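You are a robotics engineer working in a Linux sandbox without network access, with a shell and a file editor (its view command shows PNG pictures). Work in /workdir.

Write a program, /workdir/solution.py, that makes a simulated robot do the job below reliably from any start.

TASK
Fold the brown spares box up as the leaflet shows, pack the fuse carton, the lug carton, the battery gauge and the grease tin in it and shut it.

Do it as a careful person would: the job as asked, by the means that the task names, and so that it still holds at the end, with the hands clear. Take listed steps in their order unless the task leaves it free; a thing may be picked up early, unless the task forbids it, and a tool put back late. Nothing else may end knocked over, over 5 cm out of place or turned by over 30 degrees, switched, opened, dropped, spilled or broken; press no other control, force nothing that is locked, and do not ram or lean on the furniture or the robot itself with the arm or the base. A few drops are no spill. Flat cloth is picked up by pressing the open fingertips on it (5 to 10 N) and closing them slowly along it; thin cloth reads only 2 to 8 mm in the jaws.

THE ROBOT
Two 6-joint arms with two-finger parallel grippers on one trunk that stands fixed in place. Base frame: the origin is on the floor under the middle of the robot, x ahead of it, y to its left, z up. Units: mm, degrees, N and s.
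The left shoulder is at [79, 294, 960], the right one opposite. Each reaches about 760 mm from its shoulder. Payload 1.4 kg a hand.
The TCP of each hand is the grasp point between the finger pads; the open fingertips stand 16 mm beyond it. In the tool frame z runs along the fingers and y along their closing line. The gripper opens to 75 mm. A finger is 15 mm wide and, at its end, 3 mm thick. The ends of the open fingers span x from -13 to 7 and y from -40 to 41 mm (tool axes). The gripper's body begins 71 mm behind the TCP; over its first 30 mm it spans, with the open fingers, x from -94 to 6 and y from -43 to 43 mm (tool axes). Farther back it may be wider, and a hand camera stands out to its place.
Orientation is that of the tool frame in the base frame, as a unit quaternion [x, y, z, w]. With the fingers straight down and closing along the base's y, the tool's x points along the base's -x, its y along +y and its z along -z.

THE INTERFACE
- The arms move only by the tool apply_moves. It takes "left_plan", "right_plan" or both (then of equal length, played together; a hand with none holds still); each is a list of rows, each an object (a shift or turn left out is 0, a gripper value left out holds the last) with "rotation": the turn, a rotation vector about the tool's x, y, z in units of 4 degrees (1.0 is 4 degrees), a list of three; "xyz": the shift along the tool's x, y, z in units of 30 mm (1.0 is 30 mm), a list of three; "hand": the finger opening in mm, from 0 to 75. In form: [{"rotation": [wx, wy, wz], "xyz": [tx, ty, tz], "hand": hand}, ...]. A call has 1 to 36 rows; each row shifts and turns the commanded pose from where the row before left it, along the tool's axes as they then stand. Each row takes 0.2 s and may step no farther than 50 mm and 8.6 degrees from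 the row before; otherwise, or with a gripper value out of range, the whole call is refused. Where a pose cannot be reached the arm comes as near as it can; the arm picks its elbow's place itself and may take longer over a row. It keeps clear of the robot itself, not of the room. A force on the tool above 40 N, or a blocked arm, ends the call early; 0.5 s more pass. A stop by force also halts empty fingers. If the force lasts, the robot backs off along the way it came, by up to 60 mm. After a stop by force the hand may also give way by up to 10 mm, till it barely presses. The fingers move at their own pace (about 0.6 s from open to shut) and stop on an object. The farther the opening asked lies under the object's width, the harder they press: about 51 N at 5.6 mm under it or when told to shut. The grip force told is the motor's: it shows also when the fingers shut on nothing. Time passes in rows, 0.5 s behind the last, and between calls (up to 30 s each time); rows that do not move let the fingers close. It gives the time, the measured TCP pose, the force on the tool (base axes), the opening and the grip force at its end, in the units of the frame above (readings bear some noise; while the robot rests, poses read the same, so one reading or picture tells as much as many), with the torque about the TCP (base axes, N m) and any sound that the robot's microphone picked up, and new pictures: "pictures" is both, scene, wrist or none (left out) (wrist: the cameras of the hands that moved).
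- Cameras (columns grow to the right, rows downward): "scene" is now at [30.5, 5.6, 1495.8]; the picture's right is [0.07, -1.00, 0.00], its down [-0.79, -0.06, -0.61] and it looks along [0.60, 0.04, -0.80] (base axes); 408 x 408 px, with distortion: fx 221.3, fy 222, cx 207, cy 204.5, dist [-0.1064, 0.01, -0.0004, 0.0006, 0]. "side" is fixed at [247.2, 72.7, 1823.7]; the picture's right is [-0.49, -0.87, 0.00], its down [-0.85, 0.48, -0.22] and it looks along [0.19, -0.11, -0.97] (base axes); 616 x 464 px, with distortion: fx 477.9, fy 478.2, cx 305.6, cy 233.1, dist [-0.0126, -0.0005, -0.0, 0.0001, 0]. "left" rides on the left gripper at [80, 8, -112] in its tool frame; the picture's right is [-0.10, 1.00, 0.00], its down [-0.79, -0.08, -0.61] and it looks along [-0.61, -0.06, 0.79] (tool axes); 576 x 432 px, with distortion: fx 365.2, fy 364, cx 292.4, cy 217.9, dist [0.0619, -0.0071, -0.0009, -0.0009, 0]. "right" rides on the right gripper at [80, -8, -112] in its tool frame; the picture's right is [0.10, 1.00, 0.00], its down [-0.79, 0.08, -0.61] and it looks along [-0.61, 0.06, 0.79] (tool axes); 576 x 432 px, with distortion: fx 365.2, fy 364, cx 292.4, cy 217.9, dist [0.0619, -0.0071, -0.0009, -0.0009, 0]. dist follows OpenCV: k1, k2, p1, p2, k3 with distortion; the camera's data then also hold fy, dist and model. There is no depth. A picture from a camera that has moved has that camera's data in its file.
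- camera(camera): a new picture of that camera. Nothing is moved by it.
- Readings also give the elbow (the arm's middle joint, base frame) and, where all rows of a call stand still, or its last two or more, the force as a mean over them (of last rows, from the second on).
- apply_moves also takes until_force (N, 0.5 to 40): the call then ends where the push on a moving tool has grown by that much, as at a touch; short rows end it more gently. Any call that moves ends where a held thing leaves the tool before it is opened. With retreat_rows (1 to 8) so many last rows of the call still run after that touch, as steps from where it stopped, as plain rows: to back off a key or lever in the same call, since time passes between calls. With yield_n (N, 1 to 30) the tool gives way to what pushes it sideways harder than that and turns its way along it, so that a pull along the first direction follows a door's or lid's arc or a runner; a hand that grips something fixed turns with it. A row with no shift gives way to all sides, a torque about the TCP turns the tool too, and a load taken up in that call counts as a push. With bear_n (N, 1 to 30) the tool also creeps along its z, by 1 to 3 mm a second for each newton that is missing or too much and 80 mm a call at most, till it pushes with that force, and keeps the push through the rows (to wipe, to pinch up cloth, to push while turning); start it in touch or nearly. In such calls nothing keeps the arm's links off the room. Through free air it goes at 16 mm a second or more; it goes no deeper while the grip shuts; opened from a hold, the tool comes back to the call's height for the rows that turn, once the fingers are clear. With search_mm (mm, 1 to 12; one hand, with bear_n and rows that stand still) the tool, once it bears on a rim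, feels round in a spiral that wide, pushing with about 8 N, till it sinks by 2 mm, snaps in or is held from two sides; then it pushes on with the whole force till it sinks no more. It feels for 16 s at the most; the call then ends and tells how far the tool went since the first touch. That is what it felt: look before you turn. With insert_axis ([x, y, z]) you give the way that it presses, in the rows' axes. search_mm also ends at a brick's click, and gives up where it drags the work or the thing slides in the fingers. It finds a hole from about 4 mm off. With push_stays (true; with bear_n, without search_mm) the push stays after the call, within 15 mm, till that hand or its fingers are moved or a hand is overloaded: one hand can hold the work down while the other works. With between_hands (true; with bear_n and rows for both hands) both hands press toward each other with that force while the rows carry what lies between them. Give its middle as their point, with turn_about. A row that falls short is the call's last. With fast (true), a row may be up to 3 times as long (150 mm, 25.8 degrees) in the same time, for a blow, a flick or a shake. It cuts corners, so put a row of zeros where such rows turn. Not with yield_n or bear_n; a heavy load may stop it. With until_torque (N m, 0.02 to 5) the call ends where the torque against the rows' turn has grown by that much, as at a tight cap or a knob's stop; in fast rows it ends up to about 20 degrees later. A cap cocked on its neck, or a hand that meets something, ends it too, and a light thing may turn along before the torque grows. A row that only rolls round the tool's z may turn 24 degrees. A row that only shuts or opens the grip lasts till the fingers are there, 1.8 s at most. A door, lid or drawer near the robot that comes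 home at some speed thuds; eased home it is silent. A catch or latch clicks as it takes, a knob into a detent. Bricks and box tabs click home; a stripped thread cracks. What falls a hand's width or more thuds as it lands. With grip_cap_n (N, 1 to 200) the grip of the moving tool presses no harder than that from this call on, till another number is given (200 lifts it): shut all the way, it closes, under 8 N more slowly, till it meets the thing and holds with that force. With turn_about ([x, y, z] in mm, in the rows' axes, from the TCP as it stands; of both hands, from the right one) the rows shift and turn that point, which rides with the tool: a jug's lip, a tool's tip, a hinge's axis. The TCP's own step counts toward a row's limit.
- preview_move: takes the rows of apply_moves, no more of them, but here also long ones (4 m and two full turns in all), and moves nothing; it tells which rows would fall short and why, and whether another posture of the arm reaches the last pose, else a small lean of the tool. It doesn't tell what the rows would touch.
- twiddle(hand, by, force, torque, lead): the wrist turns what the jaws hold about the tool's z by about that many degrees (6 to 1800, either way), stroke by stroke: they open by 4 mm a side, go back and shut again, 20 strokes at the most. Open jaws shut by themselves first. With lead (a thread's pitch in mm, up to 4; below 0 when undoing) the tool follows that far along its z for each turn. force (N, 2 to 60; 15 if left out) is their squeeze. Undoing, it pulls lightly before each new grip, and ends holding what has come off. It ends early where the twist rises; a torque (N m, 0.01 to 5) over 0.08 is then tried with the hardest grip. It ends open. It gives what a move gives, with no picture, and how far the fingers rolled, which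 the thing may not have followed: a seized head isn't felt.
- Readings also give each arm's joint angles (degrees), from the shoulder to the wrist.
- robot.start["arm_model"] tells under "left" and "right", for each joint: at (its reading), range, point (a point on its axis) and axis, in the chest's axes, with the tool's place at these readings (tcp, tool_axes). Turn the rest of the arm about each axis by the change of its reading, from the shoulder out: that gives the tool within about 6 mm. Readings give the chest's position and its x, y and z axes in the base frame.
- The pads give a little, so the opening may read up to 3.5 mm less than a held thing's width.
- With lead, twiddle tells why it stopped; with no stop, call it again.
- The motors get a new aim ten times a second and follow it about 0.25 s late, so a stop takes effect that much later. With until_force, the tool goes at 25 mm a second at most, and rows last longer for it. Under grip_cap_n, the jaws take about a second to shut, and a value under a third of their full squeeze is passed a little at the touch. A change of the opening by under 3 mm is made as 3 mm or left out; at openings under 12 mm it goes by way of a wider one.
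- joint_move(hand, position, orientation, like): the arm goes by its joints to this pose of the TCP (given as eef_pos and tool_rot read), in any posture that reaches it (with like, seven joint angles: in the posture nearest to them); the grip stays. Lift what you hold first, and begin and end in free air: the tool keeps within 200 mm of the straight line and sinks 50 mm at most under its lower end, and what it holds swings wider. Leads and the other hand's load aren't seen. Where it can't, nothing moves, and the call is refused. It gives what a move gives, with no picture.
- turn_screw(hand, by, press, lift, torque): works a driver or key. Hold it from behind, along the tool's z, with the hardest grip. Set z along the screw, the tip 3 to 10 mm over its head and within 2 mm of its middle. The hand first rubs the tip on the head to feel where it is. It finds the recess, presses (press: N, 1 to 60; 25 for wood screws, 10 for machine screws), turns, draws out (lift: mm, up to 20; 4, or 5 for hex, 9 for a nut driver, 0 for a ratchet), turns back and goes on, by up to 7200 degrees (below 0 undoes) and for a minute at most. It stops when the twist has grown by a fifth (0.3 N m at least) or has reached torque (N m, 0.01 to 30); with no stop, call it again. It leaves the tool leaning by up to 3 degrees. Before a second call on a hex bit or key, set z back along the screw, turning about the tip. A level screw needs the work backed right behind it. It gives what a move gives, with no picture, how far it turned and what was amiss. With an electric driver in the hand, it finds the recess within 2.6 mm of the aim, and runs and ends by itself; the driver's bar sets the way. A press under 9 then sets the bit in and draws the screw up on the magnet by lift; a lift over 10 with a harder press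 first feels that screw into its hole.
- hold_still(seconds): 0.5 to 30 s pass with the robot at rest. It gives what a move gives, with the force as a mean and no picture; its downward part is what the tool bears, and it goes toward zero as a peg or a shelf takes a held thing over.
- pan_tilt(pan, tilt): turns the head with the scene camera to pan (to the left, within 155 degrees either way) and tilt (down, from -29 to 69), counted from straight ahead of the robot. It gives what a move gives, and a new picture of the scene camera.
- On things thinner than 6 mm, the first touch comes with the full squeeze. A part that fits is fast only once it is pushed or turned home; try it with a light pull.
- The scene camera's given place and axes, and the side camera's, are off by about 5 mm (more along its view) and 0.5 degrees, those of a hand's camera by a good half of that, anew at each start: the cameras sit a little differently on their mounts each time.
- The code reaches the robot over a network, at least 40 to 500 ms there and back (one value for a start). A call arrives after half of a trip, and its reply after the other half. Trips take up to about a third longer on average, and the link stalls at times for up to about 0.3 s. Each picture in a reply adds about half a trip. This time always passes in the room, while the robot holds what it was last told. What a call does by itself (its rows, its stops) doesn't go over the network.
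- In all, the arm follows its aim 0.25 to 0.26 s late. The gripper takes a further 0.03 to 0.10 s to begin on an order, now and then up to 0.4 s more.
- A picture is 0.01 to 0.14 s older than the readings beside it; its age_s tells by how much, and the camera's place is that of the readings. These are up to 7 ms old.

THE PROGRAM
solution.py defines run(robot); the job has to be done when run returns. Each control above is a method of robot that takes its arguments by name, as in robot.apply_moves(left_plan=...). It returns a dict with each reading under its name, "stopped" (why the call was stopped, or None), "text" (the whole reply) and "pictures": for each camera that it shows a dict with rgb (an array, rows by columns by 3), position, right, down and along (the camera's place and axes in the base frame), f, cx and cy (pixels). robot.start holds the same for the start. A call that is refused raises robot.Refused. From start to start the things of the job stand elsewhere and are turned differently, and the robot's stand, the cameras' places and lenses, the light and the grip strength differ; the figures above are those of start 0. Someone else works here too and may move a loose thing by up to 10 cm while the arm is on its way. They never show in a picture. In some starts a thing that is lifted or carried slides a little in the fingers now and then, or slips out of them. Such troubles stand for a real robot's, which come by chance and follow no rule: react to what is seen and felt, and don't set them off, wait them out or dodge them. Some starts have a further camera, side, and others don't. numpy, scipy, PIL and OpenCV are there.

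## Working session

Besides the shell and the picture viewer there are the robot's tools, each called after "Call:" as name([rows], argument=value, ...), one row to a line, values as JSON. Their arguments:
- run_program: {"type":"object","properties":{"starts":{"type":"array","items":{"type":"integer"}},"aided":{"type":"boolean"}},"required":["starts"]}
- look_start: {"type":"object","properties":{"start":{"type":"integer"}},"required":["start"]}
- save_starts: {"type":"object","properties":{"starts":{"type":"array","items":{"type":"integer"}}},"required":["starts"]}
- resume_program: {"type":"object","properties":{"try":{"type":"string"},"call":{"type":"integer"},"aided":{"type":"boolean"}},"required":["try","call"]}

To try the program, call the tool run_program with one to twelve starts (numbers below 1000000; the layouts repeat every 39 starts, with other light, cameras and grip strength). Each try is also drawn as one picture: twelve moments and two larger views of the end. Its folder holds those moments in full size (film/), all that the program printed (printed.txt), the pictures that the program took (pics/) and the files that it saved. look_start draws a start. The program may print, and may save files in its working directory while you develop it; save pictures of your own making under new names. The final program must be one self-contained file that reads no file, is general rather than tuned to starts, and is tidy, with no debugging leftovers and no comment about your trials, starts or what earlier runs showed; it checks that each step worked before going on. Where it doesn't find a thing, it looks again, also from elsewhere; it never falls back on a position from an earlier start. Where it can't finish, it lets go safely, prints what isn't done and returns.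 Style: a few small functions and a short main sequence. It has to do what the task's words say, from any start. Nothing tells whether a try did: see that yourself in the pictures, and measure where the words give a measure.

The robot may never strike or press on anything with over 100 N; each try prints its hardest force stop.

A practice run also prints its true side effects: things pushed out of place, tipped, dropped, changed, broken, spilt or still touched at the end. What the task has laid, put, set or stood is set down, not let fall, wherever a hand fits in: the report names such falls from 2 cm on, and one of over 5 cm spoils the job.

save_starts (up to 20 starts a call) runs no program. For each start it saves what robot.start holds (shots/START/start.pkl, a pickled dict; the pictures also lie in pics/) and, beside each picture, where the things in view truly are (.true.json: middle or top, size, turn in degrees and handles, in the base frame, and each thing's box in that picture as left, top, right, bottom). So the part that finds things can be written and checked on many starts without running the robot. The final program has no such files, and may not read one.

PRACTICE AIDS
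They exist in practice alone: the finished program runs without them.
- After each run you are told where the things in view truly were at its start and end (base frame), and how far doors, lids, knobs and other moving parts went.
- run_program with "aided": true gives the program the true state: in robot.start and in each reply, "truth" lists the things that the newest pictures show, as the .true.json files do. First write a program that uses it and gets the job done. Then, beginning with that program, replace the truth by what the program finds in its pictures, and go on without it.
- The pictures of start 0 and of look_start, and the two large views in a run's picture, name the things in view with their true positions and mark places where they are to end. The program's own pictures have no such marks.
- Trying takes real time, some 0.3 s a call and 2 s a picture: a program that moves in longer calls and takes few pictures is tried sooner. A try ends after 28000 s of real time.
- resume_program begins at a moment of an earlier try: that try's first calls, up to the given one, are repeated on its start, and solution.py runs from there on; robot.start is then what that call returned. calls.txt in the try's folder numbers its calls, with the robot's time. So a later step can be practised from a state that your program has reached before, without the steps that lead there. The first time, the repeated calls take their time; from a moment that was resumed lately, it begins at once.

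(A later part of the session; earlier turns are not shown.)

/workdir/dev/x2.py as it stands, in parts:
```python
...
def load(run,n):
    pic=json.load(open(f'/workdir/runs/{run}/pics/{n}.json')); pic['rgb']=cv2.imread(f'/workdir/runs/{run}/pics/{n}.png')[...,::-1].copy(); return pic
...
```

Call:
run_program(starts=[41,42,45,47,49,51,53,54,55,56], aided=true)

```text
start 41: the program ran to its end; ended at 1867 s after 822 calls; force stops 1, the hardest at 40 N; side effects: none; picture: runs/087_start41/film.png
truly, at the start (base frame, mm): brown spares box middle [439.0, 100.0, 741.0], turned -156.0 degrees; fuse carton middle [561.0, 364.0, 749.0], turned -77.0 degrees; brown spares box inside top [439.0, 98.0, 743.0], turned -156.0 degrees; lug carton middle [405.0, 357.0, 750.0], turned -117.0 degrees; battery gauge middle [330.0, -270.0, 750.0], turned 120.0 degrees; grease tin middle [483.0, -333.0, 749.0], turned 4.0 degrees; brown spares box front wall middle [398.0, 192.0, 741.0], turned to -0.0 degrees (shut 90.0, open 0.0); brown spares box wall top middle [387.0, 217.0, 741.0], turned to -0.0 degrees (shut 90.0, open 0.0); brown spares box inner wall middle [376.0, 242.0, 741.0], turned to 0.0 degrees (shut 90.0, open 0.0); brown spares box right front ear middle [287.0, 145.0, 741.0], turned to -0.0 degrees (shut 90.0, open 0.0); brown spares box right back ear middle [369.0, -40.0, 741.0], turned to 0.0 degrees (shut 90.0, open 0.0); brown spares box right side middle [328.0, 51.0, 741.0], turned to 0.0 degrees (shut 90.0, open 0.0); brown spares box left front ear middle [508.0, 242.0, 741.0], turned to -0.0 degrees (shut 90.0, open 0.0); brown spares box right lid wing middle [419.0, -127.0, 741.0], turned to 0.0 degrees (shut 90.0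, open 0.0); brown spares box left side middle [549.0, 149.0, 741.0], turned to 0.0 degrees (shut 90.0, open 0.0); brown spares box back wall middle [480.0, 8.0, 741.0], turned to -0.0 degrees (shut 90.0, open 0.0)
truly, at the end (base frame, mm): brown spares box inside top [374.0, 20.0, 743.0], turned 179.0 degrees; brown spares box wall top middle [375.0, 95.0, 790.0], turned to 84.5 degrees (shut 90.0, open 0.0); brown spares box front wall middle [375.0, 99.0, 766.0], turned to 89.4 degrees (shut 90.0, open 0.0); brown spares box inner wall middle [375.0, 91.0, 767.0], turned to 94.6 degrees (shut 90.0, open 0.0); brown spares box back wall middle [373.0, -56.0, 766.0], turned to 87.5 degrees (shut 90.0, open 0.0)
truly, parts that move: brown spares box front wall turns from 90 (shut) to 0 (open) degrees: -0 at the start, -0.4 to 90.6 on the way, 89.4 at the end; brown spares box wall top turns from 90 (shut) to 0 (open) degrees: -0 at the start, -0.1 to 98.1 on the way, 84.5 at the end; brown spares box inner wall turns from 90 (shut) to 0 (open) degrees: 0 at the start, -0.6 to 120.3 on the way, 94.6 at the end; brown spares box right front ear turns from 90 (shut) to 0 (open) degrees: -0 at the start, -39.1 to 154.8 on the way, 89.6 at the end; brown spares box right back ear turns from 90 (shut) to 0 (open) degrees: 0 at the start, -39.5 to 154.5 on the way, 90 at the end; brown spares box right side turns from 90 (shut) to 0 (open) degrees: 0 at the start, 0 to 151.4 on the way, 90.7 at the end; brown spares box left front ear turns from 90 (shut) to 0 (open) degrees: -0 at the start, -49.5 to 154.4 on the way, 89.6 at the end; brown spares box right lid wing turns from 90 (shut) to 0 (open) degrees: 0 at the start, 0 to 155.4 on the way, 89.4 at the end

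start 42: the program ran to its end; ended at 2133 s after 818 calls; force stops 0; side effects: none; picture: runs/087_start42/film.png
truly, at the start (base frame, mm): brown spares box middle [395.0, 60.0, 741.0], turned 11.0 degrees; fuse carton middle [478.0, 471.0, 749.0], turned -136.0 degrees; brown spares box inside top [394.0, 62.0, 743.0], turned 11.0 degrees; lug carton middle [299.0, 533.0, 750.0], turned -26.0 degrees; battery gauge middle [371.0, -257.0, 750.0], turned 48.0 degrees; grease tin middle [263.0, -168.0, 749.0], turned -119.0 degrees; brown spares box lid middle [356.0, 253.0, 741.0], turned to 0.0 degrees (shut 90.0, open 0.0); brown spares box left side middle [276.0, 37.0, 741.0], turned to 0.0 degrees (shut 90.0, open 0.0); brown spares box left front ear middle [297.0, -64.0, 741.0], turned to -0.0 degrees (shut 90.0, open 0.0); brown spares box lid flap middle [338.0, 342.0, 741.0], turned to 0.0 degrees (shut 90.0, open 0.0); brown spares box left lid wing middle [247.0, 234.0, 741.0], turned to 0.0 degrees (shut 90.0, open 0.0); brown spares box back wall middle [375.0, 159.0, 741.0], turned to -0.0 degrees (shut 90.0, open 0.0); brown spares box right lid wing middle [464.0, 278.0, 741.0], turned to 0.0 degrees (shut 90.0, open 0.0); brown spares box left back ear middle [257.0, 135.0, 741.0], turned to 0.0 degrees (shut 90.0, open 0.0); brown spares box front wall middle [415.0, -38.0, 741.0], turned to -0.0 degrees (shut 90.0, open 0.0); brown spares box wall top middle [420.0, -65.0, 741.0], turned to -0.0 degrees (shut 90.0, open 0.0)
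truly, at the end (base frame, mm): brown spares box middle [414.0, 0.0, 741.0], turned 10.0 degrees; brown spares box inside top [413.0, 1.0, 743.0], turned 10.0 degrees; leaflet middle [649.0, 223.0, 873.0], turned -91.0 degrees; brown spares box left front ear middle [360.0, -84.0, 765.0], turned to 89.6 degrees (shut 90.0, open 0.0); brown spares box wall top middle [426.0, -73.0, 790.0], turned to 81.5 degrees (shut 90.0, open 0.0); brown spares box back wall middle [400.0, 76.0, 766.0], turned to 87.5 degrees (shut 90.0, open 0.0); brown spares box front wall middle [427.0, -76.0, 766.0], turned to 89.5 degrees (shut 90.0, open 0.0); brown spares box inner wall middle [426.0, -69.0, 767.0], turned to 98.2 degrees (shut 90.0, open 0.0); brown spares box lid flap middle [425.0, -65.0, 763.0], turned to 83.8 degrees (shut 90.0, open 0.0)
truly, parts that move: brown spares box lid turns from 90 (shut) to 0 (open) degrees: 0 at the start, -0.2 to 95.1 on the way, 95.1 at the end; brown spares box left side turns from 90 (shut) to 0 (open) degrees: 0 at the start, 0 to 155.2 on the way, 90.2 at the end; brown spares box left front ear turns from 90 (shut) to 0 (open) degrees: -0 at the start, -54.1 to 146 on the way, 89.6 at the end; brown spares box lid flap turns from 90 (shut) to 0 (open) degrees: 0 at the start, 0 to 104.8 on the way, 83.8 at the end; brown spares box left lid wing turns from 90 (shut) to 0 (open) degrees: 0 at the start, 0 to 157.6 on the way, 93 at the end; brown spares box back wall turns from 90 (shut) to 0 (open) degrees: -0 at the start, -0.8 to 90.5 on the way, 87.5 at the end; brown spares box right lid wing turns from 90 (shut) to 0 (open) degrees: 0 at the start, 0 to 157.7 on the way, 91.2 at the end; brown spares box left back ear turns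 from 90 (shut) to 0 (open) degrees: 0 at the start, -54.6 to 153.1 on the way, 90 at the end

start 45: the program ran to its end; ended at 1912 s after 765 calls; force stops 0; side effects: none; picture: runs/087_start45/film.png
truly, at the start (base frame, mm): brown spares box middle [370.0, 4.0, 741.0], turned -14.0 degrees; fuse carton middle [219.0, 288.0, 749.0], turned 50.0 degrees; brown spares box inside top [370.0, 6.0, 743.0], turned -14.0 degrees; lug carton middle [345.0, 387.0, 750.0], turned 42.0 degrees; battery gauge middle [235.0, -315.0, 750.0], turned 54.0 degrees; grease tin middle [404.0, -262.0, 749.0], turned 175.0 degrees; brown spares box left back ear middle [277.0, 131.0, 741.0], turned to 0.0 degrees (shut 90.0, open 0.0); brown spares box back wall middle [394.0, 102.0, 741.0], turned to -0.0 degrees (shut 90.0, open 0.0); brown spares box left lid wing middle [311.0, 224.0, 741.0], turned to 0.0 degrees (shut 90.0, open 0.0); brown spares box left side middle [253.0, 33.0, 741.0], turned to 0.0 degrees (shut 90.0, open 0.0); brown spares box left front ear middle [228.0, -66.0, 741.0], turned to -0.0 degrees (shut 90.0, open 0.0); brown spares box lid middle [418.0, 195.0, 741.0], turned to 0.0 degrees (shut 90.0, open 0.0); brown spares box wall top middle [339.0, -120.0, 741.0], turned to -0.0 degrees (shut 90.0, open 0.0); brown spares box inner wall middle [332.0, -146.0, 741.0], turned to 0.0 degrees (shut 90.0, open 0.0); brown spares box front wall middle [345.0, -94.0, 741.0], turned to -0.0 degrees (shut 90.0, open 0.0); brown spares box lid flap middle [440.0, 283.0, 741.0], turned to 0.0 degrees (shut 90.0, open 0.0)
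truly, at the end (base frame, mm): brown spares box middle [299.0, -93.0, 741.0], turned 5.0 degrees; brown spares box inside top [299.0, -91.0, 743.0], turned 5.0 degrees; brown spares box wall top middle [305.0, -166.0, 790.0], turned to 81.1 degrees (shut 90.0, open 0.0); brown spares box front wall middle [305.0, -170.0, 766.0], turned to 89.5 degrees (shut 90.0, open 0.0); brown spares box inner wall middle [305.0, -163.0, 767.0], turned to 98.8 degrees (shut 90.0, open 0.0); brown spares box lid middle [298.0, -86.0, 786.0], turned to 95.0 degrees (shut 90.0, open 0.0); brown spares box right side middle [395.0, -85.0, 766.0], turned to 89.7 degrees (shut 90.0, open 0.0); brown spares box left side middle [203.0, -101.0, 766.0], turned to 90.3 degrees (shut 90.0, open 0.0); brown spares box left lid wing middle [207.0, -96.0, 768.0], turned to 89.5 degrees (shut 90.0, open 0.0)
truly, parts that move: brown spares box left back ear turns from 90 (shut) to 0 (open) degrees: 0 at the start, -40.6 to 155.1 on the way, 90 at the end; brown spares box back wall turns from 90 (shut) to 0 (open) degrees: -0 at the start, -1.9 to 90.6 on the way, 87.6 at the end; brown spares box left lid wing turns from 90 (shut) to 0 (open) degrees: 0 at the start, 0 to 157.4 on the way, 89.5 at the end; brown spares box left side turns from 90 (shut) to 0 (open) degrees: 0 at the start, 0 to 151.5 on the way, 90.3 at the end; brown spares box left front ear turns from 90 (shut) to 0 (open) degrees: -0 at the start, -40.1 to 154.3 on the way, 89.6 at the end; brown spares box lid turns from 90 (shut) to 0 (open) degrees: 0 at the start, -1.2 to 95 on the way, 95 at the end; brown spares box wall top turns from 90 (shut) to 0 (open) degrees: -0 at the start, -0 to 98.2 on the way, 81.1 at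 the end; brown spares box inner wall turns from 90 (shut) to 0 (open) degrees: 0 at the start, -0.5 to 118 on the way, 98.8 at the end

start 47: the program ran to its end; ended at 1590 s after 628 calls; force stops 1, the hardest at 40 N; side effects: none; picture: runs/087_start47/film.png
truly, at the start (base frame, mm): brown spares box middle [422.0, 78.0, 741.0], turned -37.0 degrees; fuse carton middle [303.0, 544.0, 749.0], turned 173.0 degrees; brown spares box inside top [423.0, 79.0, 743.0], turned -37.0 degrees; lug carton middle [391.0, 525.0, 750.0], turned 90.0 degrees; battery gauge middle [343.0, -198.0, 750.0], turned -2.0 degrees; grease tin middle [547.0, -223.0, 749.0], turned -158.0 degrees; brown spares box inner wall middle [329.0, -47.0, 741.0], turned to 0.0 degrees (shut 90.0, open 0.0); brown spares box wall top middle [345.0, -25.0, 741.0], turned to -0.0 degrees (shut 90.0, open 0.0); brown spares box front wall middle [362.0, -3.0, 741.0], turned to -0.0 degrees (shut 90.0, open 0.0); brown spares box left front ear middle [264.0, 67.0, 741.0], turned to -0.0 degrees (shut 90.0, open 0.0); brown spares box left back ear middle [385.0, 230.0, 741.0], turned to 0.0 degrees (shut 90.0, open 0.0); brown spares box right front ear middle [458.0, -76.0, 741.0], turned to -0.0 degrees (shut 90.0, open 0.0); brown spares box left side middle [325.0, 150.0, 741.0], turned to 0.0 degrees (shut 90.0, open 0.0); brown spares box left lid wing middle [452.0, 304.0, 741.0], turned to 0.0 degrees (shut 90.0, open 0.0); brown spares box right side middle [519.0, 6.0, 741.0], turned to 0.0 degrees (shut 90.0, open 0.0); brown spares box back wall middle [482.0, 159.0, 741.0], turned to -0.0 degrees (shut 90.0, open 0.0)
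truly, at the end (base frame, mm): brown spares box middle [306.0, 141.0, 742.0], turned -141.0 degrees; fuse carton middle [303.0, 544.0, 749.0], turned 173.0 degrees; brown spares box inside top [307.0, 140.0, 743.0], turned -141.0 degrees; lug carton middle [391.0, 525.0, 750.0], turned 90.0 degrees; battery gauge middle [343.0, -198.0, 750.0], turned -2.0 degrees; grease tin middle [547.0, -223.0, 749.0], turned -158.0 degrees; brown spares box wall top middle [260.0, 198.0, 790.0], turned to 87.8 degrees (shut 90.0, open 0.0); brown spares box left side middle [381.0, 202.0, 766.0], turned to 89.1 degrees (shut 90.0, open 0.0); brown spares box front wall middle [258.0, 201.0, 766.0], turned to 89.4 degrees (shut 90.0, open 0.0); brown spares box inner wall middle [262.0, 195.0, 766.0], turned to 91.3 degrees (shut 90.0, open 0.0); brown spares box left back ear middle [408.0, 126.0, 766.0], turned to 83.7 degrees (shut 90.0, open 0.0); brown spares box left lid wing middle [479.0, 75.0, 810.0], turned to 89.0 degrees (shut 90.0, open 0.0); brown spares box right side middle [231.0, 81.0, 766.0], turned to 90.6 degrees (shut 90.0, open 0.0); brown spares box lid flap middle [443.0, -28.0, 868.0], turned to 47.1 degrees (shut 90.0, open 0.0); brown spares box right lid wing middle [336.0, -41.0, 810.0], turned to 92.1 degrees (shut 90.0, open 0.0); brown spares box back wall middle [369.0, 63.0, 742.0], turned to -0.0 degrees (shut 90.0, open 0.0)
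truly, parts that move: brown spares box inner wall turns from 90 (shut) to 0 (open) degrees: 0 at the start, -0.7 to 119.1 on the way, 91.3 at the end; brown spares box wall top turns from 90 (shut) to 0 (open) degrees: -0 at the start, -0.2 to 98.3 on the way, 87.8 at the end; brown spares box front wall turns from 90 (shut) to 0 (open) degrees: -0 at the start, -0.5 to 90.6 on the way, 89.4 at the end; brown spares box left front ear turns from 90 (shut) to 0 (open) degrees: -0 at the start, -46.4 to 155 on the way, 89.6 at the end; brown spares box left back ear turns from 90 (shut) to 0 (open) degrees: 0 at the start, -46.3 to 155.7 on the way, 83.7 at the end; brown spares box right front ear turns from 90 (shut) to 0 (open) degrees: -0 at the start, -51.8 to 154.3 on the way, 89.6 at the end; brown spares box left side turns from 90 (shut) to 0 (open) degrees: 0 at the start, 0 to 151.2 on the way, 89.1 at the end; brown spares box left lid wing turns from 90 (shut) to 0 (open) degrees: 0 at the start, 0 to 157.4 on the way, 89 at the end

start 49: the program ran to its end; ended at 1773 s after 793 calls; force stops 0; side effects: none; picture: runs/087_start49/film.png
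truly, at the start (base frame, mm): brown spares box middle [430.0, -117.0, 741.0], turned -11.0 degrees; fuse carton middle [434.0, 293.0, 749.0], turned -169.0 degrees; brown spares box inside top [431.0, -116.0, 743.0], turned -11.0 degrees; lug carton middle [615.0, 373.0, 750.0], turned -146.0 degrees; battery gauge middle [460.0, -381.0, 750.0], turned -79.0 degrees; grease tin middle [595.0, -325.0, 749.0], turned 30.0 degrees; brown spares box left back ear middle [330.0, 3.0, 741.0], turned to 0.0 degrees (shut 90.0, open 0.0); brown spares box left lid wing middle [358.0, 99.0, 741.0], turned to 0.0 degrees (shut 90.0, open 0.0); brown spares box left side middle [312.0, -95.0, 741.0], turned to 0.0 degrees (shut 90.0, open 0.0); brown spares box back wall middle [449.0, -18.0, 741.0], turned to -0.0 degrees (shut 90.0, open 0.0); brown spares box lid middle [466.0, 76.0, 741.0], turned to 0.0 degrees (shut 90.0, open 0.0); brown spares box lid flap middle [483.0, 165.0, 741.0], turned to 0.0 degrees (shut 90.0, open 0.0); brown spares box inner wall middle [402.0, -270.0, 741.0], turned to 0.0 degrees (shut 90.0, open 0.0); brown spares box left front ear middle [293.0, -196.0, 741.0], turned to -0.0 degrees (shut 90.0, open 0.0); brown spares box wall top middle [407.0, -243.0, 741.0], turned to -0.0 degrees (shut 90.0, open 0.0); brown spares box front wall middle [412.0, -217.0, 741.0], turned to -0.0 degrees (shut 90.0, open 0.0)
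truly, at the end (base frame, mm): brown spares box middle [353.0, -41.0, 741.0], turned -5.0 degrees; brown spares box inside top [353.0, -39.0, 743.0], turned -5.0 degrees; brown spares box wall top middle [346.0, -114.0, 790.0], turned to 80.4 degrees (shut 90.0, open 0.0); brown spares box front wall middle [346.0, -117.0, 766.0], turned to 89.6 degrees (shut 90.0, open 0.0); brown spares box inner wall middle [347.0, -111.0, 767.0], turned to 99.6 degrees (shut 90.0, open 0.0); brown spares box lid flap middle [347.0, -106.0, 763.0], turned to 83.5 degrees (shut 90.0, open 0.0); brown spares box lid middle [354.0, -34.0, 786.0], turned to 95.1 degrees (shut 90.0, open 0.0); brown spares box back wall middle [361.0, 36.0, 766.0], turned to 87.5 degrees (shut 90.0, open 0.0); brown spares box right side middle [449.0, -50.0, 766.0], turned to 91.2 degrees (shut 90.0, open 0.0)
truly, parts that move: brown spares box left back ear turns from 90 (shut) to 0 (open) degrees: 0 at the start, -54.1 to 153.2 on the way, 90 at the end; brown spares box left lid wing turns from 90 (shut) to 0 (open) degrees: 0 at the start, 0 to 156.8 on the way, 92.2 at the end; brown spares box left side turns from 90 (shut) to 0 (open) degrees: 0 at the start, 0 to 155.2 on the way, 90.1 at the end; brown spares box back wall turns from 90 (shut) to 0 (open) degrees: -0 at the start, -1.6 to 90.5 on the way, 87.5 at the end; brown spares box lid turns from 90 (shut) to 0 (open) degrees: 0 at the start, -0.2 to 95.1 on the way, 95.1 at the end; brown spares box lid flap turns from 90 (shut) to 0 (open) degrees: 0 at the start, 0 to 102.1 on the way, 83.5 at the end; brown spares box inner wall turns from 90 (shut) to 0 (open) degrees: 0 at the start, -0.4 to 120.1 on the way, 99.6 at the end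; brown spares box left front ear turns from 90 (shut) to 0 (open) degrees: -0 at the start, -53.7 to 154.2 on the way, 89.6 at the end

start 51: the program ran to its end; ended at 1683 s after 716 calls; force stops 0; side effects: none; picture: runs/087_start51/film.png
truly, at the start (base frame, mm): brown spares box middle [452.0, -10.0, 741.0], turned 160.0 degrees; fuse carton middle [320.0, 346.0, 749.0], turned -150.0 degrees; brown spares box inside top [451.0, -12.0, 743.0], turned 160.0 degrees; lug carton middle [531.0, 390.0, 750.0], turned 166.0 degrees; battery gauge middle [582.0, -325.0, 750.0], turned -118.0 degrees; grease tin middle [401.0, -422.0, 749.0], turned 86.0 degrees; brown spares box right front ear middle [373.0, 126.0, 741.0], turned to -0.0 degrees (shut 90.0, open 0.0); brown spares box right side middle [338.0, 30.0, 741.0], turned to 0.0 degrees (shut 90.0, open 0.0); brown spares box front wall middle [486.0, 85.0, 741.0], turned to -0.0 degrees (shut 90.0, open 0.0); brown spares box right lid wing middle [281.0, -161.0, 741.0], turned to 0.0 degrees (shut 90.0, open 0.0); brown spares box wall top middle [495.0, 110.0, 741.0], turned to -0.0 degrees (shut 90.0, open 0.0); brown spares box right back ear middle [305.0, -64.0, 741.0], turned to 0.0 degrees (shut 90.0, open 0.0); brown spares box inner wall middle [504.0, 136.0, 741.0], turned to 0.0 degrees (shut 90.0, open 0.0); brown spares box lid middle [386.0, -195.0, 741.0], turned to 0.0 degrees (shut 90.0, open 0.0); brown spares box back wall middle [418.0, -105.0, 741.0], turned to -0.0 degrees (shut 90.0, open 0.0); brown spares box lid flap middle [355.0, -281.0, 741.0], turned to 0.0 degrees (shut 90.0, open 0.0)
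truly, at the end (base frame, mm): brown spares box middle [381.0, 46.0, 741.0], turned -170.0 degrees; brown spares box inside top [381.0, 44.0, 743.0], turned -170.0 degrees; brown spares box wall top middle [368.0, 118.0, 790.0], turned to 80.3 degrees (shut 90.0, open 0.0); brown spares box front wall middle [367.0, 122.0, 766.0], turned to 89.5 degrees (shut 90.0, open 0.0); brown spares box inner wall middle [368.0, 115.0, 767.0], turned to 98.7 degrees (shut 90.0, open 0.0); brown spares box lid middle [382.0, 39.0, 786.0], turned to 95.0 degrees (shut 90.0, open 0.0); brown spares box left side middle [476.0, 63.0, 766.0], turned to 89.7 degrees (shut 90.0, open 0.0); brown spares box left lid wing middle [471.0, 57.0, 768.0], turned to 92.5 degrees (shut 90.0, open 0.0); brown spares box right side middle [286.0, 29.0, 766.0], turned to 90.1 degrees (shut 90.0, open 0.0)
truly, parts that move: brown spares box right front ear turns from 90 (shut) to 0 (open) degrees: -0 at the start, -39.6 to 154.7 on the way, 89.6 at the end; brown spares box right side turns from 90 (shut) to 0 (open) degrees: 0 at the start, 0 to 151.5 on the way, 90.1 at the end; brown spares box front wall turns from 90 (shut) to 0 (open) degrees: -0 at the start, -0.3 to 90.6 on the way, 89.5 at the end; brown spares box right lid wing turns from 90 (shut) to 0 (open) degrees: 0 at the start, 0 to 157.9 on the way, 90 at the end; brown spares box wall top turns from 90 (shut) to 0 (open) degrees: -0 at the start, -0.1 to 98.1 on the way, 80.3 at the end; brown spares box right back ear turns from 90 (shut) to 0 (open) degrees: 0 at the start, -40 to 154.2 on the way, 89.9 at the end; brown spares box inner wall turns from 90 (shut) to 0 (open) degrees: 0 at the start, -0.9 to 119.6 on the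 way, 98.7 at the end; brown spares box lid turns from 90 (shut) to 0 (open) degrees: 0 at the start, -1.4 to 95 on the way, 95 at the end

start 53: the program ran to its end; ended at 2125 s after 786 calls; force stops 0; side effects: none; picture: runs/087_start53/film.png
truly, at the start (base frame, mm): brown spares box middle [404.0, 86.0, 741.0], turned 143.0 degrees; fuse carton middle [454.0, 372.0, 749.0], turned 44.0 degrees; brown spares box inside top [403.0, 85.0, 743.0], turned 143.0 degrees; lug carton middle [296.0, 426.0, 750.0], turned -36.0 degrees; battery gauge middle [245.0, -343.0, 750.0], turned 32.0 degrees; grease tin middle [630.0, -173.0, 749.0], turned 119.0 degrees; brown spares box lid middle [285.0, -70.0, 741.0], turned to 0.0 degrees (shut 90.0, open 0.0); brown spares box left lid wing middle [371.0, -139.0, 741.0], turned to 0.0 degrees (shut 90.0, open 0.0); brown spares box back wall middle [343.0, 6.0, 741.0], turned to -0.0 degrees (shut 90.0, open 0.0); brown spares box lid flap middle [230.0, -143.0, 741.0], turned to 0.0 degrees (shut 90.0, open 0.0); brown spares box right front ear middle [370.0, 241.0, 741.0], turned to -0.0 degrees (shut 90.0, open 0.0); brown spares box left back ear middle [439.0, -66.0, 741.0], turned to 0.0 degrees (shut 90.0, open 0.0); brown spares box right lid wing middle [195.0, -6.0, 741.0], turned to 0.0 degrees (shut 90.0, open 0.0); brown spares box right side middle [308.0, 159.0, 741.0], turned to 0.0 degrees (shut 90.0, open 0.0); brown spares box right back ear middle [247.0, 79.0, 741.0], turned to 0.0 degrees (shut 90.0, open 0.0); brown spares box wall top middle [481.0, 188.0, 741.0], turned to -0.0 degrees (shut 90.0, open 0.0)
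truly, at the end (base frame, mm): brown spares box middle [414.0, -10.0, 741.0], turned 161.0 degrees; brown spares box inside top [414.0, -11.0, 743.0], turned 161.0 degrees; brown spares box back wall middle [389.0, -83.0, 766.0], turned to 87.5 degrees (shut 90.0, open 0.0); brown spares box wall top middle [438.0, 60.0, 790.0], turned to 83.7 degrees (shut 90.0, open 0.0); brown spares box front wall middle [439.0, 63.0, 766.0], turned to 89.5 degrees (shut 90.0, open 0.0); brown spares box inner wall middle [437.0, 56.0, 767.0], turned to 95.8 degrees (shut 90.0, open 0.0); brown spares box lid middle [412.0, -16.0, 786.0], turned to 95.0 degrees (shut 90.0, open 0.0)
truly, parts that move: brown spares box lid turns from 90 (shut) to 0 (open) degrees: 0 at the start, -1.6 to 95 on the way, 95 at the end; brown spares box left lid wing turns from 90 (shut) to 0 (open) degrees: 0 at the start, 0 to 157.7 on the way, 92.7 at the end; brown spares box back wall turns from 90 (shut) to 0 (open) degrees: -0 at the start, -2.4 to 90.5 on the way, 87.5 at the end; brown spares box lid flap turns from 90 (shut) to 0 (open) degrees: 0 at the start, 0 to 99.7 on the way, 84.3 at the end; brown spares box right front ear turns from 90 (shut) to 0 (open) degrees: -0 at the start, -43.3 to 154.5 on the way, 89.6 at the end; brown spares box left back ear turns from 90 (shut) to 0 (open) degrees: 0 at the start, -52.6 to 154 on the way, 90 at the end; brown spares box right lid wing turns from 90 (shut) to 0 (open) degrees: 0 at the start, 0 to 157.2 on the way, 90.3 at the end; brown spares box right side turns from 90 (shut) to 0 (open) degrees: 0 at the start, 0 to 152.3 on the way, 89.7 at the end

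start 54: the program ran to its end; ended at 2099 s after 872 calls; force stops 0; side effects: none; picture: runs/087_start54/film.png
truly, at the start (base frame, mm): brown spares box middle [469.0, 219.0, 742.0], turned -154.0 degrees; fuse carton middle [394.0, 507.0, 749.0], turned -105.0 degrees; brown spares box inside top [470.0, 218.0, 743.0], turned -154.0 degrees; lug carton middle [550.0, 574.0, 750.0], turned 144.0 degrees; battery gauge middle [494.0, -172.0, 750.0], turned -145.0 degrees; grease tin middle [606.0, -201.0, 749.0], turned 44.0 degrees; brown spares box right front ear middle [316.0, 260.0, 741.0], turned to 0.0 degrees (shut 90.0, open 0.0); brown spares box right side middle [360.0, 167.0, 742.0], turned to 0.0 degrees (shut 90.0, open 0.0); brown spares box front wall middle [426.0, 310.0, 741.0], turned to 0.0 degrees (shut 90.0, open 0.0); brown spares box wall top middle [414.0, 335.0, 741.0], turned to -0.0 degrees (shut 90.0, open 0.0); brown spares box inner wall middle [402.0, 359.0, 741.0], turned to 0.0 degrees (shut 90.0, open 0.0); brown spares box right back ear middle [404.0, 77.0, 742.0], turned to 0.0 degrees (shut 90.0, open 0.0); brown spares box back wall middle [513.0, 128.0, 742.0], turned to -0.0 degrees (shut 90.0, open 0.0); brown spares box left front ear middle [534.0, 364.0, 741.0], turned to 0.0 degrees (shut 90.0, open 0.0); brown spares box left side middle [578.0, 271.0, 742.0], turned to 0.0 degrees (shut 90.0, open 0.0); brown spares box right lid wing middle [456.0, -8.0, 742.0], turned to 0.0 degrees (shut 90.0, open 0.0)
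truly, at the end (base frame, mm): brown spares box middle [454.0, 11.0, 741.0], turned 161.0 degrees; brown spares box inside top [453.0, 9.0, 743.0], turned 161.0 degrees; brown spares box wall top middle [478.0, 80.0, 790.0], turned to 80.2 degrees (shut 90.0, open 0.0); brown spares box back wall middle [429.0, -63.0, 766.0], turned to 87.5 degrees (shut 90.0, open 0.0); brown spares box front wall middle [479.0, 84.0, 766.0], turned to 89.5 degrees (shut 90.0, open 0.0); brown spares box inner wall middle [476.0, 77.0, 767.0], turned to 98.8 degrees (shut 90.0, open 0.0); brown spares box right side middle [363.0, 42.0, 766.0], turned to 90.2 degrees (shut 90.0, open 0.0); brown spares box lid flap middle [475.0, 73.0, 763.0], turned to 84.6 degrees (shut 90.0, open 0.0); brown spares box right lid wing middle [365.0, 36.0, 768.0], turned to 90.6 degrees (shut 90.0, open 0.0)
truly, parts that move: brown spares box right front ear turns from 90 (shut) to 0 (open) degrees: 0 at the start, -49.7 to 154.5 on the way, 89.6 at the end; brown spares box right side turns from 90 (shut) to 0 (open) degrees: 0 at the start, 0 to 153.9 on the way, 90.2 at the end; brown spares box front wall turns from 90 (shut) to 0 (open) degrees: 0 at the start, -0.3 to 90.6 on the way, 89.5 at the end; brown spares box wall top turns from 90 (shut) to 0 (open) degrees: -0 at the start, -0 to 98.2 on the way, 80.2 at the end; brown spares box inner wall turns from 90 (shut) to 0 (open) degrees: 0 at the start, -0.6 to 119.9 on the way, 98.8 at the end; brown spares box right back ear turns from 90 (shut) to 0 (open) degrees: 0 at the start, -50.1 to 153.6 on the way, 90 at the end; brown spares box back wall turns from 90 (shut) to 0 (open) degrees: -0 at the start, -1.8 to 90.5 on the way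, 87.5 at the end; brown spares box left front ear turns from 90 (shut) to 0 (open) degrees: 0 at the start, -53.3 to 154.3 on the way, 89.6 at the end

start 55: the program ran to its end; ended at 2020 s after 814 calls; force stops 0; side effects: none; picture: runs/087_start55/film.png
truly, at the start (base frame, mm): brown spares box middle [501.0, 18.0, 741.0], turned -5.0 degrees; fuse carton middle [321.0, 224.0, 749.0], turned -119.0 degrees; brown spares box inside top [501.0, 20.0, 743.0], turned -5.0 degrees; lug carton middle [390.0, 381.0, 750.0], turned 123.0 degrees; battery gauge middle [484.0, -320.0, 750.0], turned -131.0 degrees; grease tin middle [372.0, -406.0, 749.0], turned -21.0 degrees; brown spares box left front ear middle [372.0, -74.0, 741.0], turned to -0.0 degrees (shut 90.0, open 0.0); brown spares box inner wall middle [488.0, -136.0, 741.0], turned to 0.0 degrees (shut 90.0, open 0.0); brown spares box wall top middle [490.0, -109.0, 741.0], turned to -0.0 degrees (shut 90.0, open 0.0); brown spares box front wall middle [493.0, -82.0, 741.0], turned to -0.0 degrees (shut 90.0, open 0.0); brown spares box left side middle [381.0, 28.0, 741.0], turned to 0.0 degrees (shut 90.0, open 0.0); brown spares box left back ear middle [389.0, 128.0, 741.0], turned to 0.0 degrees (shut 90.0, open 0.0); brown spares box left lid wing middle [407.0, 226.0, 741.0], turned to 0.0 degrees (shut 90.0, open 0.0); brown spares box right front ear middle [613.0, -94.0, 741.0], turned to -0.0 degrees (shut 90.0, open 0.0); brown spares box back wall middle [509.0, 119.0, 741.0], turned to -0.0 degrees (shut 90.0, open 0.0); brown spares box right side middle [621.0, 8.0, 741.0], turned to 0.0 degrees (shut 90.0, open 0.0)
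truly, at the end (base frame, mm): brown spares box middle [438.0, 13.0, 741.0], turned 15.0 degrees; brown spares box inside top [437.0, 15.0, 743.0], turned 15.0 degrees; brown spares box left front ear middle [392.0, -75.0, 765.0], turned to 89.6 degrees (shut 90.0, open 0.0); brown spares box wall top middle [457.0, -58.0, 790.0], turned to 80.2 degrees (shut 90.0, open 0.0); brown spares box back wall middle [418.0, 89.0, 766.0], turned to 87.5 degrees (shut 90.0, open 0.0); brown spares box front wall middle [458.0, -61.0, 766.0], turned to 89.5 degrees (shut 90.0, open 0.0); brown spares box inner wall middle [456.0, -54.0, 767.0], turned to 98.8 degrees (shut 90.0, open 0.0); brown spares box lid flap middle [455.0, -50.0, 763.0], turned to 84.7 degrees (shut 90.0, open 0.0)
truly, parts that move: brown spares box left front ear turns from 90 (shut) to 0 (open) degrees: -0 at the start, -53 to 154.1 on the way, 89.6 at the end; brown spares box inner wall turns from 90 (shut) to 0 (open) degrees: 0 at the start, -0.9 to 120.3 on the way, 98.8 at the end; brown spares box wall top turns from 90 (shut) to 0 (open) degrees: -0 at the start, -0 to 98.2 on the way, 80.2 at the end; brown spares box front wall turns from 90 (shut) to 0 (open) degrees: -0 at the start, -0.2 to 90.6 on the way, 89.5 at the end; brown spares box left side turns from 90 (shut) to 0 (open) degrees: 0 at the start, 0 to 155.5 on the way, 90.1 at the end; brown spares box left back ear turns from 90 (shut) to 0 (open) degrees: 0 at the start, -53.4 to 153.1 on the way, 90.1 at the end; brown spares box left lid wing turns from 90 (shut) to 0 (open) degrees: 0 at the start, 0 to 156.7 on the way, 91.7 at the end; brown spares box right front ear turns from 90 (shut) to 0 (open) degrees: -0 at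 the start, -47.8 to 153.8 on the way, 89.6 at the end

start 56: the program ran to its end; ended at 1861 s after 839 calls; force stops 1, the hardest at 40 N; side effects: none; picture: runs/087_start56/film.png
truly, at the start (base frame, mm): brown spares box middle [521.0, 92.0, 741.0], turned -166.0 degrees; fuse carton middle [490.0, 477.0, 749.0], turned 95.0 degrees; brown spares box inside top [522.0, 90.0, 743.0], turned -166.0 degrees; lug carton middle [646.0, 430.0, 750.0], turned 131.0 degrees; battery gauge middle [472.0, -341.0, 750.0], turned 127.0 degrees; grease tin middle [564.0, -354.0, 749.0], turned 141.0 degrees; brown spares box right back ear middle [428.0, -35.0, 741.0], turned to 0.0 degrees (shut 90.0, open 0.0); brown spares box right lid wing middle [462.0, -128.0, 741.0], turned to 0.0 degrees (shut 90.0, open 0.0); brown spares box right front ear middle [379.0, 162.0, 741.0], turned to -0.0 degrees (shut 90.0, open 0.0); brown spares box right side middle [404.0, 63.0, 741.0], turned to 0.0 degrees (shut 90.0, open 0.0); brown spares box lid middle [569.0, -99.0, 741.0], turned to 0.0 degrees (shut 90.0, open 0.0); brown spares box back wall middle [545.0, -6.0, 741.0], turned to -0.0 degrees (shut 90.0, open 0.0); brown spares box front wall middle [497.0, 189.0, 741.0], turned to -0.0 degrees (shut 90.0, open 0.0); brown spares box wall top middle [490.0, 216.0, 741.0], turned to -0.0 degrees (shut 90.0, open 0.0); brown spares box inner wall middle [484.0, 242.0, 741.0], turned to 0.0 degrees (shut 90.0, open 0.0); brown spares box lid flap middle [591.0, -187.0, 741.0], turned to 0.0 degrees (shut 90.0, open 0.0)
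truly, at the end (base frame, mm): brown spares box middle [453.0, 52.0, 741.0], turned 176.0 degrees; brown spares box inside top [453.0, 50.0, 743.0], turned 176.0 degrees; brown spares box wall top middle [458.0, 125.0, 790.0], turned to 81.6 degrees (shut 90.0, open 0.0); brown spares box front wall middle [458.0, 129.0, 766.0], turned to 89.5 degrees (shut 90.0, open 0.0); brown spares box inner wall middle [458.0, 122.0, 767.0], turned to 98.8 degrees (shut 90.0, open 0.0); brown spares box lid flap middle [457.0, 118.0, 763.0], turned to 83.1 degrees (shut 90.0, open 0.0); brown spares box right side middle [357.0, 58.0, 766.0], turned to 89.7 degrees (shut 90.0, open 0.0); brown spares box right lid wing middle [361.0, 53.0, 768.0], turned to 89.5 degrees (shut 90.0, open 0.0); brown spares box lid middle [453.0, 45.0, 786.0], turned to 95.0 degrees (shut 90.0, open 0.0)
truly, parts that move: brown spares box right back ear turns from 90 (shut) to 0 (open) degrees: 0 at the start, -45.7 to 151.5 on the way, 90 at the end; brown spares box right lid wing turns from 90 (shut) to 0 (open) degrees: 0 at the start, 0 to 155.5 on the way, 89.5 at the end; brown spares box right front ear turns from 90 (shut) to 0 (open) degrees: -0 at the start, -45.3 to 153.9 on the way, 89.6 at the end; brown spares box right side turns from 90 (shut) to 0 (open) degrees: 0 at the start, 0 to 153.4 on the way, 89.7 at the end; brown spares box lid turns from 90 (shut) to 0 (open) degrees: 0 at the start, -0.3 to 95 on the way, 95 at the end; brown spares box back wall turns from 90 (shut) to 0 (open) degrees: -0 at the start, -1.2 to 90.5 on the way, 87.6 at the end; brown spares box front wall turns from 90 (shut) to 0 (open) degrees: -0 at the start, -0.4 to 90.6 on the way, 89.5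 at the end; brown spares box wall top turns from 90 (shut) to 0 (open) degrees: -0 at the start, -0 to 98 on the way, 81.6 at the end
```

```bash
cd /workdir; dev/q 087 47 260 | grep -v '^ [0-9]' | tail -22
```

```text
284 t736 SLIDE r -1 [405 77 -10.] L0,2 s10/1 s8/1 [405,71,-10]
298 t785 F left front ear l [-123 -116 -105 1] [ 60 -100 3.] L0,0 L-1,-3 [] {lfe=82}
320 t864 P top l [24 -1] L3,-2 w59>44 d3>2 [405,65,-10 wt=10 lfe=85]
334 t895 P top l [24 -1] L3,-3 w56>47 d2>1 [407,70,-10]
348 t926 P top l [24 -1] L3,-3 w56>46 d3>0 [iw=2 wt=12 rfe=76] {wt=17}
362 t957 rolling the front wall over r [ 0 -1 -15] [-0 25 3.] L0,-1 L-3,-1
400 t1026 P right wing l [ 0 -1] L3,-1 w38>36 d-0>1 ~ [413,68,-8 rw=16] {iw=99 wt=81 rw=21}
416 t1059 P right wing l [-15 -1] L3,0 w36>31 d-2>-1 [rw=35] {iw=99 wt=81 rw=39}
430 t1090 P left wing l [ 0 -1] L1,1 w40>36 d4>2 [lw=20] {iw=99 wt=81 lw=14}
444 t1116 P left wing l [15 -1] L1,1 w35>33 d0>1 [lw=36] {iw=99 wt=81 lw=33}
458 t1141 P flap l [0 1] L-1,1 w38>36 d-0>1 [411,71,-8 flap=24] {iw=99 wt=81}
472 t1167 P left wing l [-15 -1] L2,0 w3>4 d1>2 [lw=60] {iw=99 wt=81}
486 t1193 P flap l [-15 1] L0,1 w35>29 d-1>1 [flap=41] {iw=99 wt=81}
500 t1219 F right wing l [111 181 -30 1] L4,-2 [423,71,-7 rw=92] {iw=99 wt=81}
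516 t1284 SLIDE l -1 [ 301 149 -142.] L2,-3 s2/1 s5/2 s9/2 s10/2 s11/3 s11/3 s11/3 s11/3 s12/3 s11/3 s11/3 s10/3 s9/3 s9/3 s8/3 s9/3 s9/3 s8/2 [302,144,-141 lbe=66] {iw=99 wt=81 lbe=89}
546 t1354 F left wing l [-111 211 15 -1] L-1,-1 [flap=38] {iw=99 wt=81 lbe=89 lw=93}
561 t1413 raising the lid r [ 0 287 -30 1] [-45 0 3.] L-2,0 L-1,-1 [306,142,-141 lbe=68 ls=89 flap=46 lw=88] {iw=99 wt=81 lbe=89 lid=24 flap=55}
581 t1462 raising the back wall r [ 25 -1 -15] [-40 -22 3.] L-1,-1 L-1,-3 [lbe=84 lid=30] {iw=99 wt=81 lid=35 flap=53}
597 t1506 raising the back wall r [ 25 -1 -15] [-40 -10 3.] L-1,0 L0,-1 [lid=41] {iw=99 wt=81}
613 t1548 raising the back wall r [ 0 -1 -15] [-40 -10 3.] L-1,0 L0,0 [rbe=91 lid=48] {iw=99 wt=81}
 if not advance(world, tasks):
AssertionError
```

```bash
cd /workdir && for s in 41 42 45 49 51 53 54 55 56; do echo "== $s"; dev/q 087 $s 400 | grep -i 'again\|!!\|thud\|crack\|end\[\|Error\|views' | cut -c1-330; done
```

```text
== 41
121 t271 ASIDE lug carton [352 544 0.] look_at [-4 1 0.] 740.0 1.00 ~ again: the lug carton is not in the fingers []
276 t685 ASIDE battery gauge [ 384 -512 0.] look_at [ 1 -1 2.] 740.0 0.89 ~ again: the battery gauge is not in the fingers [rbe=85]
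566 t1295 F right wing l [111 241 15 -1] L3,2 !!570 row 4 (left hand): 40 N AGAIN [336,54,-22 rw=41] {rw=37}
 end[374,22,179 iw=95 wt=84 fw=89 rfe=90 lfe=90 rbe=90 lbe=90 rs=91 ls=91 bw=88 lid=93 flap=85 rw=89 lw=90]
== 42
 !!27 left hand out of reach, : row 10 (row 10: the arm would meet the robot's body; short by 4.0 mm and 5.0 degrees) cal l 0.53 cal r 0.72 frame [-4.2 2.3 0.5] edge 194.0 [395,60,11] {views9}
 end[414,0,10 iw=98 wt=82 fw=90 rfe=90 lfe=90 rbe=90 lbe=90 rs=90 ls=90 bw=88 lid=93 flap=84 rw=91 lw=93]
== 45
 end[299,-93,5 iw=99 wt=81 fw=90 rfe=90 lfe=90 rbe=90 lbe=90 rs=90 ls=90 bw=91 lid=95 flap=84 rw=93 lw=90]
== 49
 end[353,-41,-5 iw=100 wt=80 fw=90 rfe=90 lfe=90 rbe=90 lbe=90 rs=91 ls=90 bw=88 lid=95 flap=84 rw=90 lw=92]
== 51
 end[381,46,-170 iw=99 wt=80 fw=90 rfe=90 lfe=90 rbe=92 lbe=91 rs=90 ls=90 bw=88 lid=95 flap=85 rw=90 lw=92]
== 53
68 t195 ASIDE fuse carton [288 608 60.] look_at [-3 1 0.] 740.0 1.00 v2 [] again: the arms cannot reach for P right side []
 end[414,-10,161 iw=96 wt=84 fw=90 rfe=90 lfe=90 rbe=90 lbe=90 rs=90 ls=91 bw=88 lid=95 flap=85 rw=90 lw=93]
== 54
 cal l 0.55 cal r 0.70 frame [ 1.1 0.4 -0.7] edge 326.0 [469,219,-154] {views9}
336 t870 F left front ear l [-123 -116 -105 1] [ 60 -100 3.] L1,1 L0,-1 !!344 left hand out of reach, : row 1 (row 1: the arm would meet the other arm; short by 8.0 mm and 1.0 degrees) again: a move was cut short: out of reach !!346 left hand out of reach, : row 1 (row 1: the arm would meet the other arm; short by 17.0 mm and 1.
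544 t1354 ASIDE battery gauge [ 512 -352 0.] look_at [-4 -7 -1.] 740.0 0.82 again: the battery gauge is not in the fingers []
761 t1884 packing the lug carton l [180 0] look_at [-3 1 -0.] 740.0 1.00 ~ L-2,0 again: the lug carton is not in the fingers []
 end[454,11,161 iw=99 wt=80 fw=90 rfe=90 lfe=90 rbe=90 lbe=90 rs=90 ls=90 bw=88 lid=93 flap=85 rw=91 lw=92]
== 55
 end[438,13,15 iw=99 wt=80 fw=90 rfe=90 lfe=90 rbe=90 lbe=90 rs=90 ls=90 bw=88 lid=93 flap=85 rw=92 lw=92]
== 56
533 t1192 F right wing l [111 211 15 -1] L1,1 !!537 row 4 (left hand): 40 N AGAIN [476,-38,16 rw=41] {rw=36}
 end[453,52,176 iw=99 wt=82 fw=90 rfe=90 lfe=90 rbe=90 lbe=90 rs=90 ls=90 bw=88 lid=95 flap=83 rw=90 lw=90]
```

```bash
cd /workdir && dev/q 087 47 260 | grep -v '^ [0-9]' | sed -n 8,22p; dev/q 087 47 200 | grep '^ [0-9]' | head -20
```

```text
142 t315 P left side l [-24 1] L2,0 w52>43 d7>3 [407,148,-36 ls=31]
156 t341 P left side l [24 -1] L2,0 w28>2 d6>3 [ls=60] {ls=64}
170 t367 F right side l [118 0 0 1] L3,0 [397,157,-36 rbe=-26 rs=88] {rfe=-25}
185 t406 F left side r [-118 -30 15 -1] L-2,2 [413,154,-40 rfe=-26 lfe=-22 lbe=-22 ls=87] {lfe=-16}
200 t454 F left back ear l [-123 108 75 -1] [ 60 -100 3.] L2,0 L-1,0 [lbe=86] {lfe=-17 lbe=92 ls=94}
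222 t533 SLIDE l -1 [390 81 -10.] L1,3 s7/1 s7/1 s6/1 s7/1 s6/1 s6/1 [384,73,-10] {lbe=91}
240 t588 F right front ear r [ 123 -108 75 1] [-60 170 3.] L-1,0 L1,1 [] {rfe=81 lbe=91}
262 t663 F right back ear l [123 108 -75 -1] [ -60 -100 3.] L0,2 L2,2 [rfe=80 rbe=84] {lbe=91}
284 t736 SLIDE r -1 [405 77 -10.] L0,2 s10/1 s8/1 [405,71,-10]
298 t785 F left front ear l [-123 -116 -105 1] [ 60 -100 3.] L0,0 L-1,-3 [] {lfe=82}
320 t864 P top l [24 -1] L3,-2 w59>44 d3>2 [405,65,-10 wt=10 lfe=85]
334 t895 P top l [24 -1] L3,-3 w56>47 d2>1 [407,70,-10]
348 t926 P top l [24 -1] L3,-3 w56>46 d3>0 [iw=2 wt=12 rfe=76] {wt=17}
362 t957 rolling the front wall over r [ 0 -1 -15] [-0 25 3.] L0,-1 L-3,-1
400 t1026 P right wing l [ 0 -1] L3,-1 w38>36 d-0>1 ~ [413,68,-8 rw=16] {iw=99 wt=81 rw=21}
 370 0,17,2 in [-120 10.] out [-122 9.] cmd [-118 10.] lean24 w0.0 g44 F [-0 1 1.] tab [-101 20.] z741 0
 372 90,37,10 in [22 71.] out [-28 62.] cmd [27 77.] lean10 w47.5 g0 F [-1 -3 4.] tab [41 88.] z741 0
 374 91,98,28 in [33 32.] out [-14 33.] cmd [31 26.] lean-2 w44.5 g0 F [-2 -2 7.] tab [47 19.] z741 0 ~
 379 90,98,51 in [26 22.] out [-6 29.] cmd [11 19.] lean-13 w29.3 g1 F [2 3 5.] tab [32 6.] z741 0
 381 90,60,119 in [10 28.] out [-2 27.] cmd [ 8 19.] lean2 w8.6 g50 F [3 3 3.] tab [7 4.] z741 0
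 383 90,74,106 in [10 26.] out [-3 28.] cmd [ 8 17.] lean-8 w10.3 g57 F [ -3 -11 7.] tab [6 2.] z741 0 *click
 385 91,92,89 in [11 24.] out [-5 30.] cmd [ 7 24.] lean-19 w14.6 g57 F [ -2 -11 12.] tab [6 0.] z741 0
 387 90,92,89 in [12 24.] out [-5 30.] cmd [ 7 24.] lean-20 w15.3 g28 F [ 3 -1 13.] tab [6 0.] z741 0
 389 90,92,89 in [12 24.] out [-6 30.] cmd [ 7 24.] lean-20 w15.7 g14 F [ 0 -5 11.] tab [6 0.] z741 0
 391 89,88,91 in [10 13.] out [-26 26.] cmd [ 9 17.] lean-19 w35.5 g0 F [-0 2 -1.] tab [7 1.] z741 0
 393 89,88,91 in [ 8 74.] out [-30 74.] cmd [ 9 75.] lean-0 w35.3 g0 F [ 2 3 -0.] tab [7 1.] z741 0 [413,71,-9 iw=91 wt=88 fw=89 rfe=90 lfe=90 rbe=89 rs=91 ls=91] {iw=99 wt=81}
```

```bash
cd /workdir && python3 - <<'EOF'
import pickle,glob
for f in sorted(glob.glob('runs/087_start47/look_*.pkl')):
    d=pickle.load(open(f,'rb'))
    print(f[-8:-4],d['kind'][0],round(d['true'][1]['back ear',-1],1),end=' | ')
EOF
ls runs/087_start47/pics | grep 'scene.png\|side.png' | tr '\n' ' ' | cut -c1-1500
```

```text
0063 s 0.0 | 0065 l 0.0 | 0073 s 0.1 | 0075 l 0.1 | 0087 s 0.2 | 0089 l 0.2 | 0101 s 0.2 | 0103 l 0.2 | 0115 s 0.2 | 0117 l 0.2 | 0129 s 0.2 | 0131 l 0.2 | 0142 s 0.2 | 0144 l 0.2 | 0156 s 0.2 | 0158 l 0.2 | 0170 s 0.2 | 0172 l 0.2 | 0185 s 0.2 | 0187 l 0.2 | 0200 s -22.1 | 0202 l -22.1 | 0206 l -22.1 | 0222 s 85.8 | 0224 l 85.8 | 0240 s 85.8 | 0242 l 85.8 | 0246 l 85.8 | 0262 s 85.8 | 0264 l 85.8 | 0268 l 85.8 | 0284 s 85.8 | 0286 l 85.8 | 0298 s 85.8 | 0300 l 85.8 | 0304 l 85.8 | 0320 s 85.8 | 0322 l 85.8 | 0334 s 85.8 | 0336 l 85.8 | 0348 s 85.8 | 0350 l 85.8 | 0362 s 85.8 | 0364 l 85.8 | 0368 l 85.8 | 0400 s 85.8 | 0402 l 85.8 | 0416 s 85.8 | 0418 l 85.8 | 0430 s 85.8 | 0432 l 85.8 | 0444 s 85.8 | 0446 l 85.8 | 0458 s 85.8 | 0460 l 85.8 | 0472 s 85.8 | 0474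 l 85.8 | 0486 s 85.8 | 0488 l 85.8 | 0500 s 85.8 | 0502 l 85.8 | 0516 s 85.8 | 0518 l 85.8 | 0546 s 65.8 | 0548 l 65.8 | 0561 s 66.1 | 0563 l 66.1 | 0567 l 66.1 | 0581 s 67.8 | 0583 l 67.8 | 0587 l 67.8 | 0597 s 83.7 | 0599 l 83.7 | 0603 l 83.7 | 0613 s 83.7 | 0615 l 83.7 | 0619 l 83.7 | 0628 s 83.7 | 000_scene.png 000_side.png 002_scene.png 003_scene.png 004_scene.png 041_scene.png 078_scene.png 079_scene.png 091_scene.png 107_scene.png 123_scene.png 138_scene.png 153_scene.png 167_scene.png 182_scene.png 197_scene.png 213_scene.png 229_scene.png 253_scene.png 272_scene.png 296_scene.png 320_scene.png 335_scene.png 358_scene.png 372_scene.png 386_scene.png 400_scene.png 410_side.png 412_side.png 414_side.png 419_side.png 421_side.png 423_side.png 425_side.png 427_side.png 430_side.png 432_side.png 434_side.png 439_scene.png 455_scene.png 469_scene.png 483_scene.png 497_scene.png 511_scene.png 525_scene.png 539_scene.png 556_scene.png 587_scene.png 602_scene.png 622_scene.png 638_scene.png 654_scene.png 669_scene.png 
```

```bash
cd /workdir && python3 - <<'EOF'
import cv2,numpy as np,json
ims=[]
for n in ('320_scene','358_scene','400_scene','439_scene','455_scene','483_scene','497_scene','525_scene','539_scene','556_scene','587_scene','602_scene'):
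    im=cv2.imread(f'runs/087_start47/pics/{n}.png')[130:290,110:290]
    im=cv2.resize(im,None,fx=2.2,fy=2.2,interpolation=cv2.INTER_CUBIC); cv2.putText(im,n,(2,12),0,.45,(0,255,255),1); ims.append(im)
cv2.imwrite('/tmp/m.png',np.vstack([np.hstack(ims[i:i+4]) for i in (0,4,8)]))
EOF
```

```text
(no output)
```

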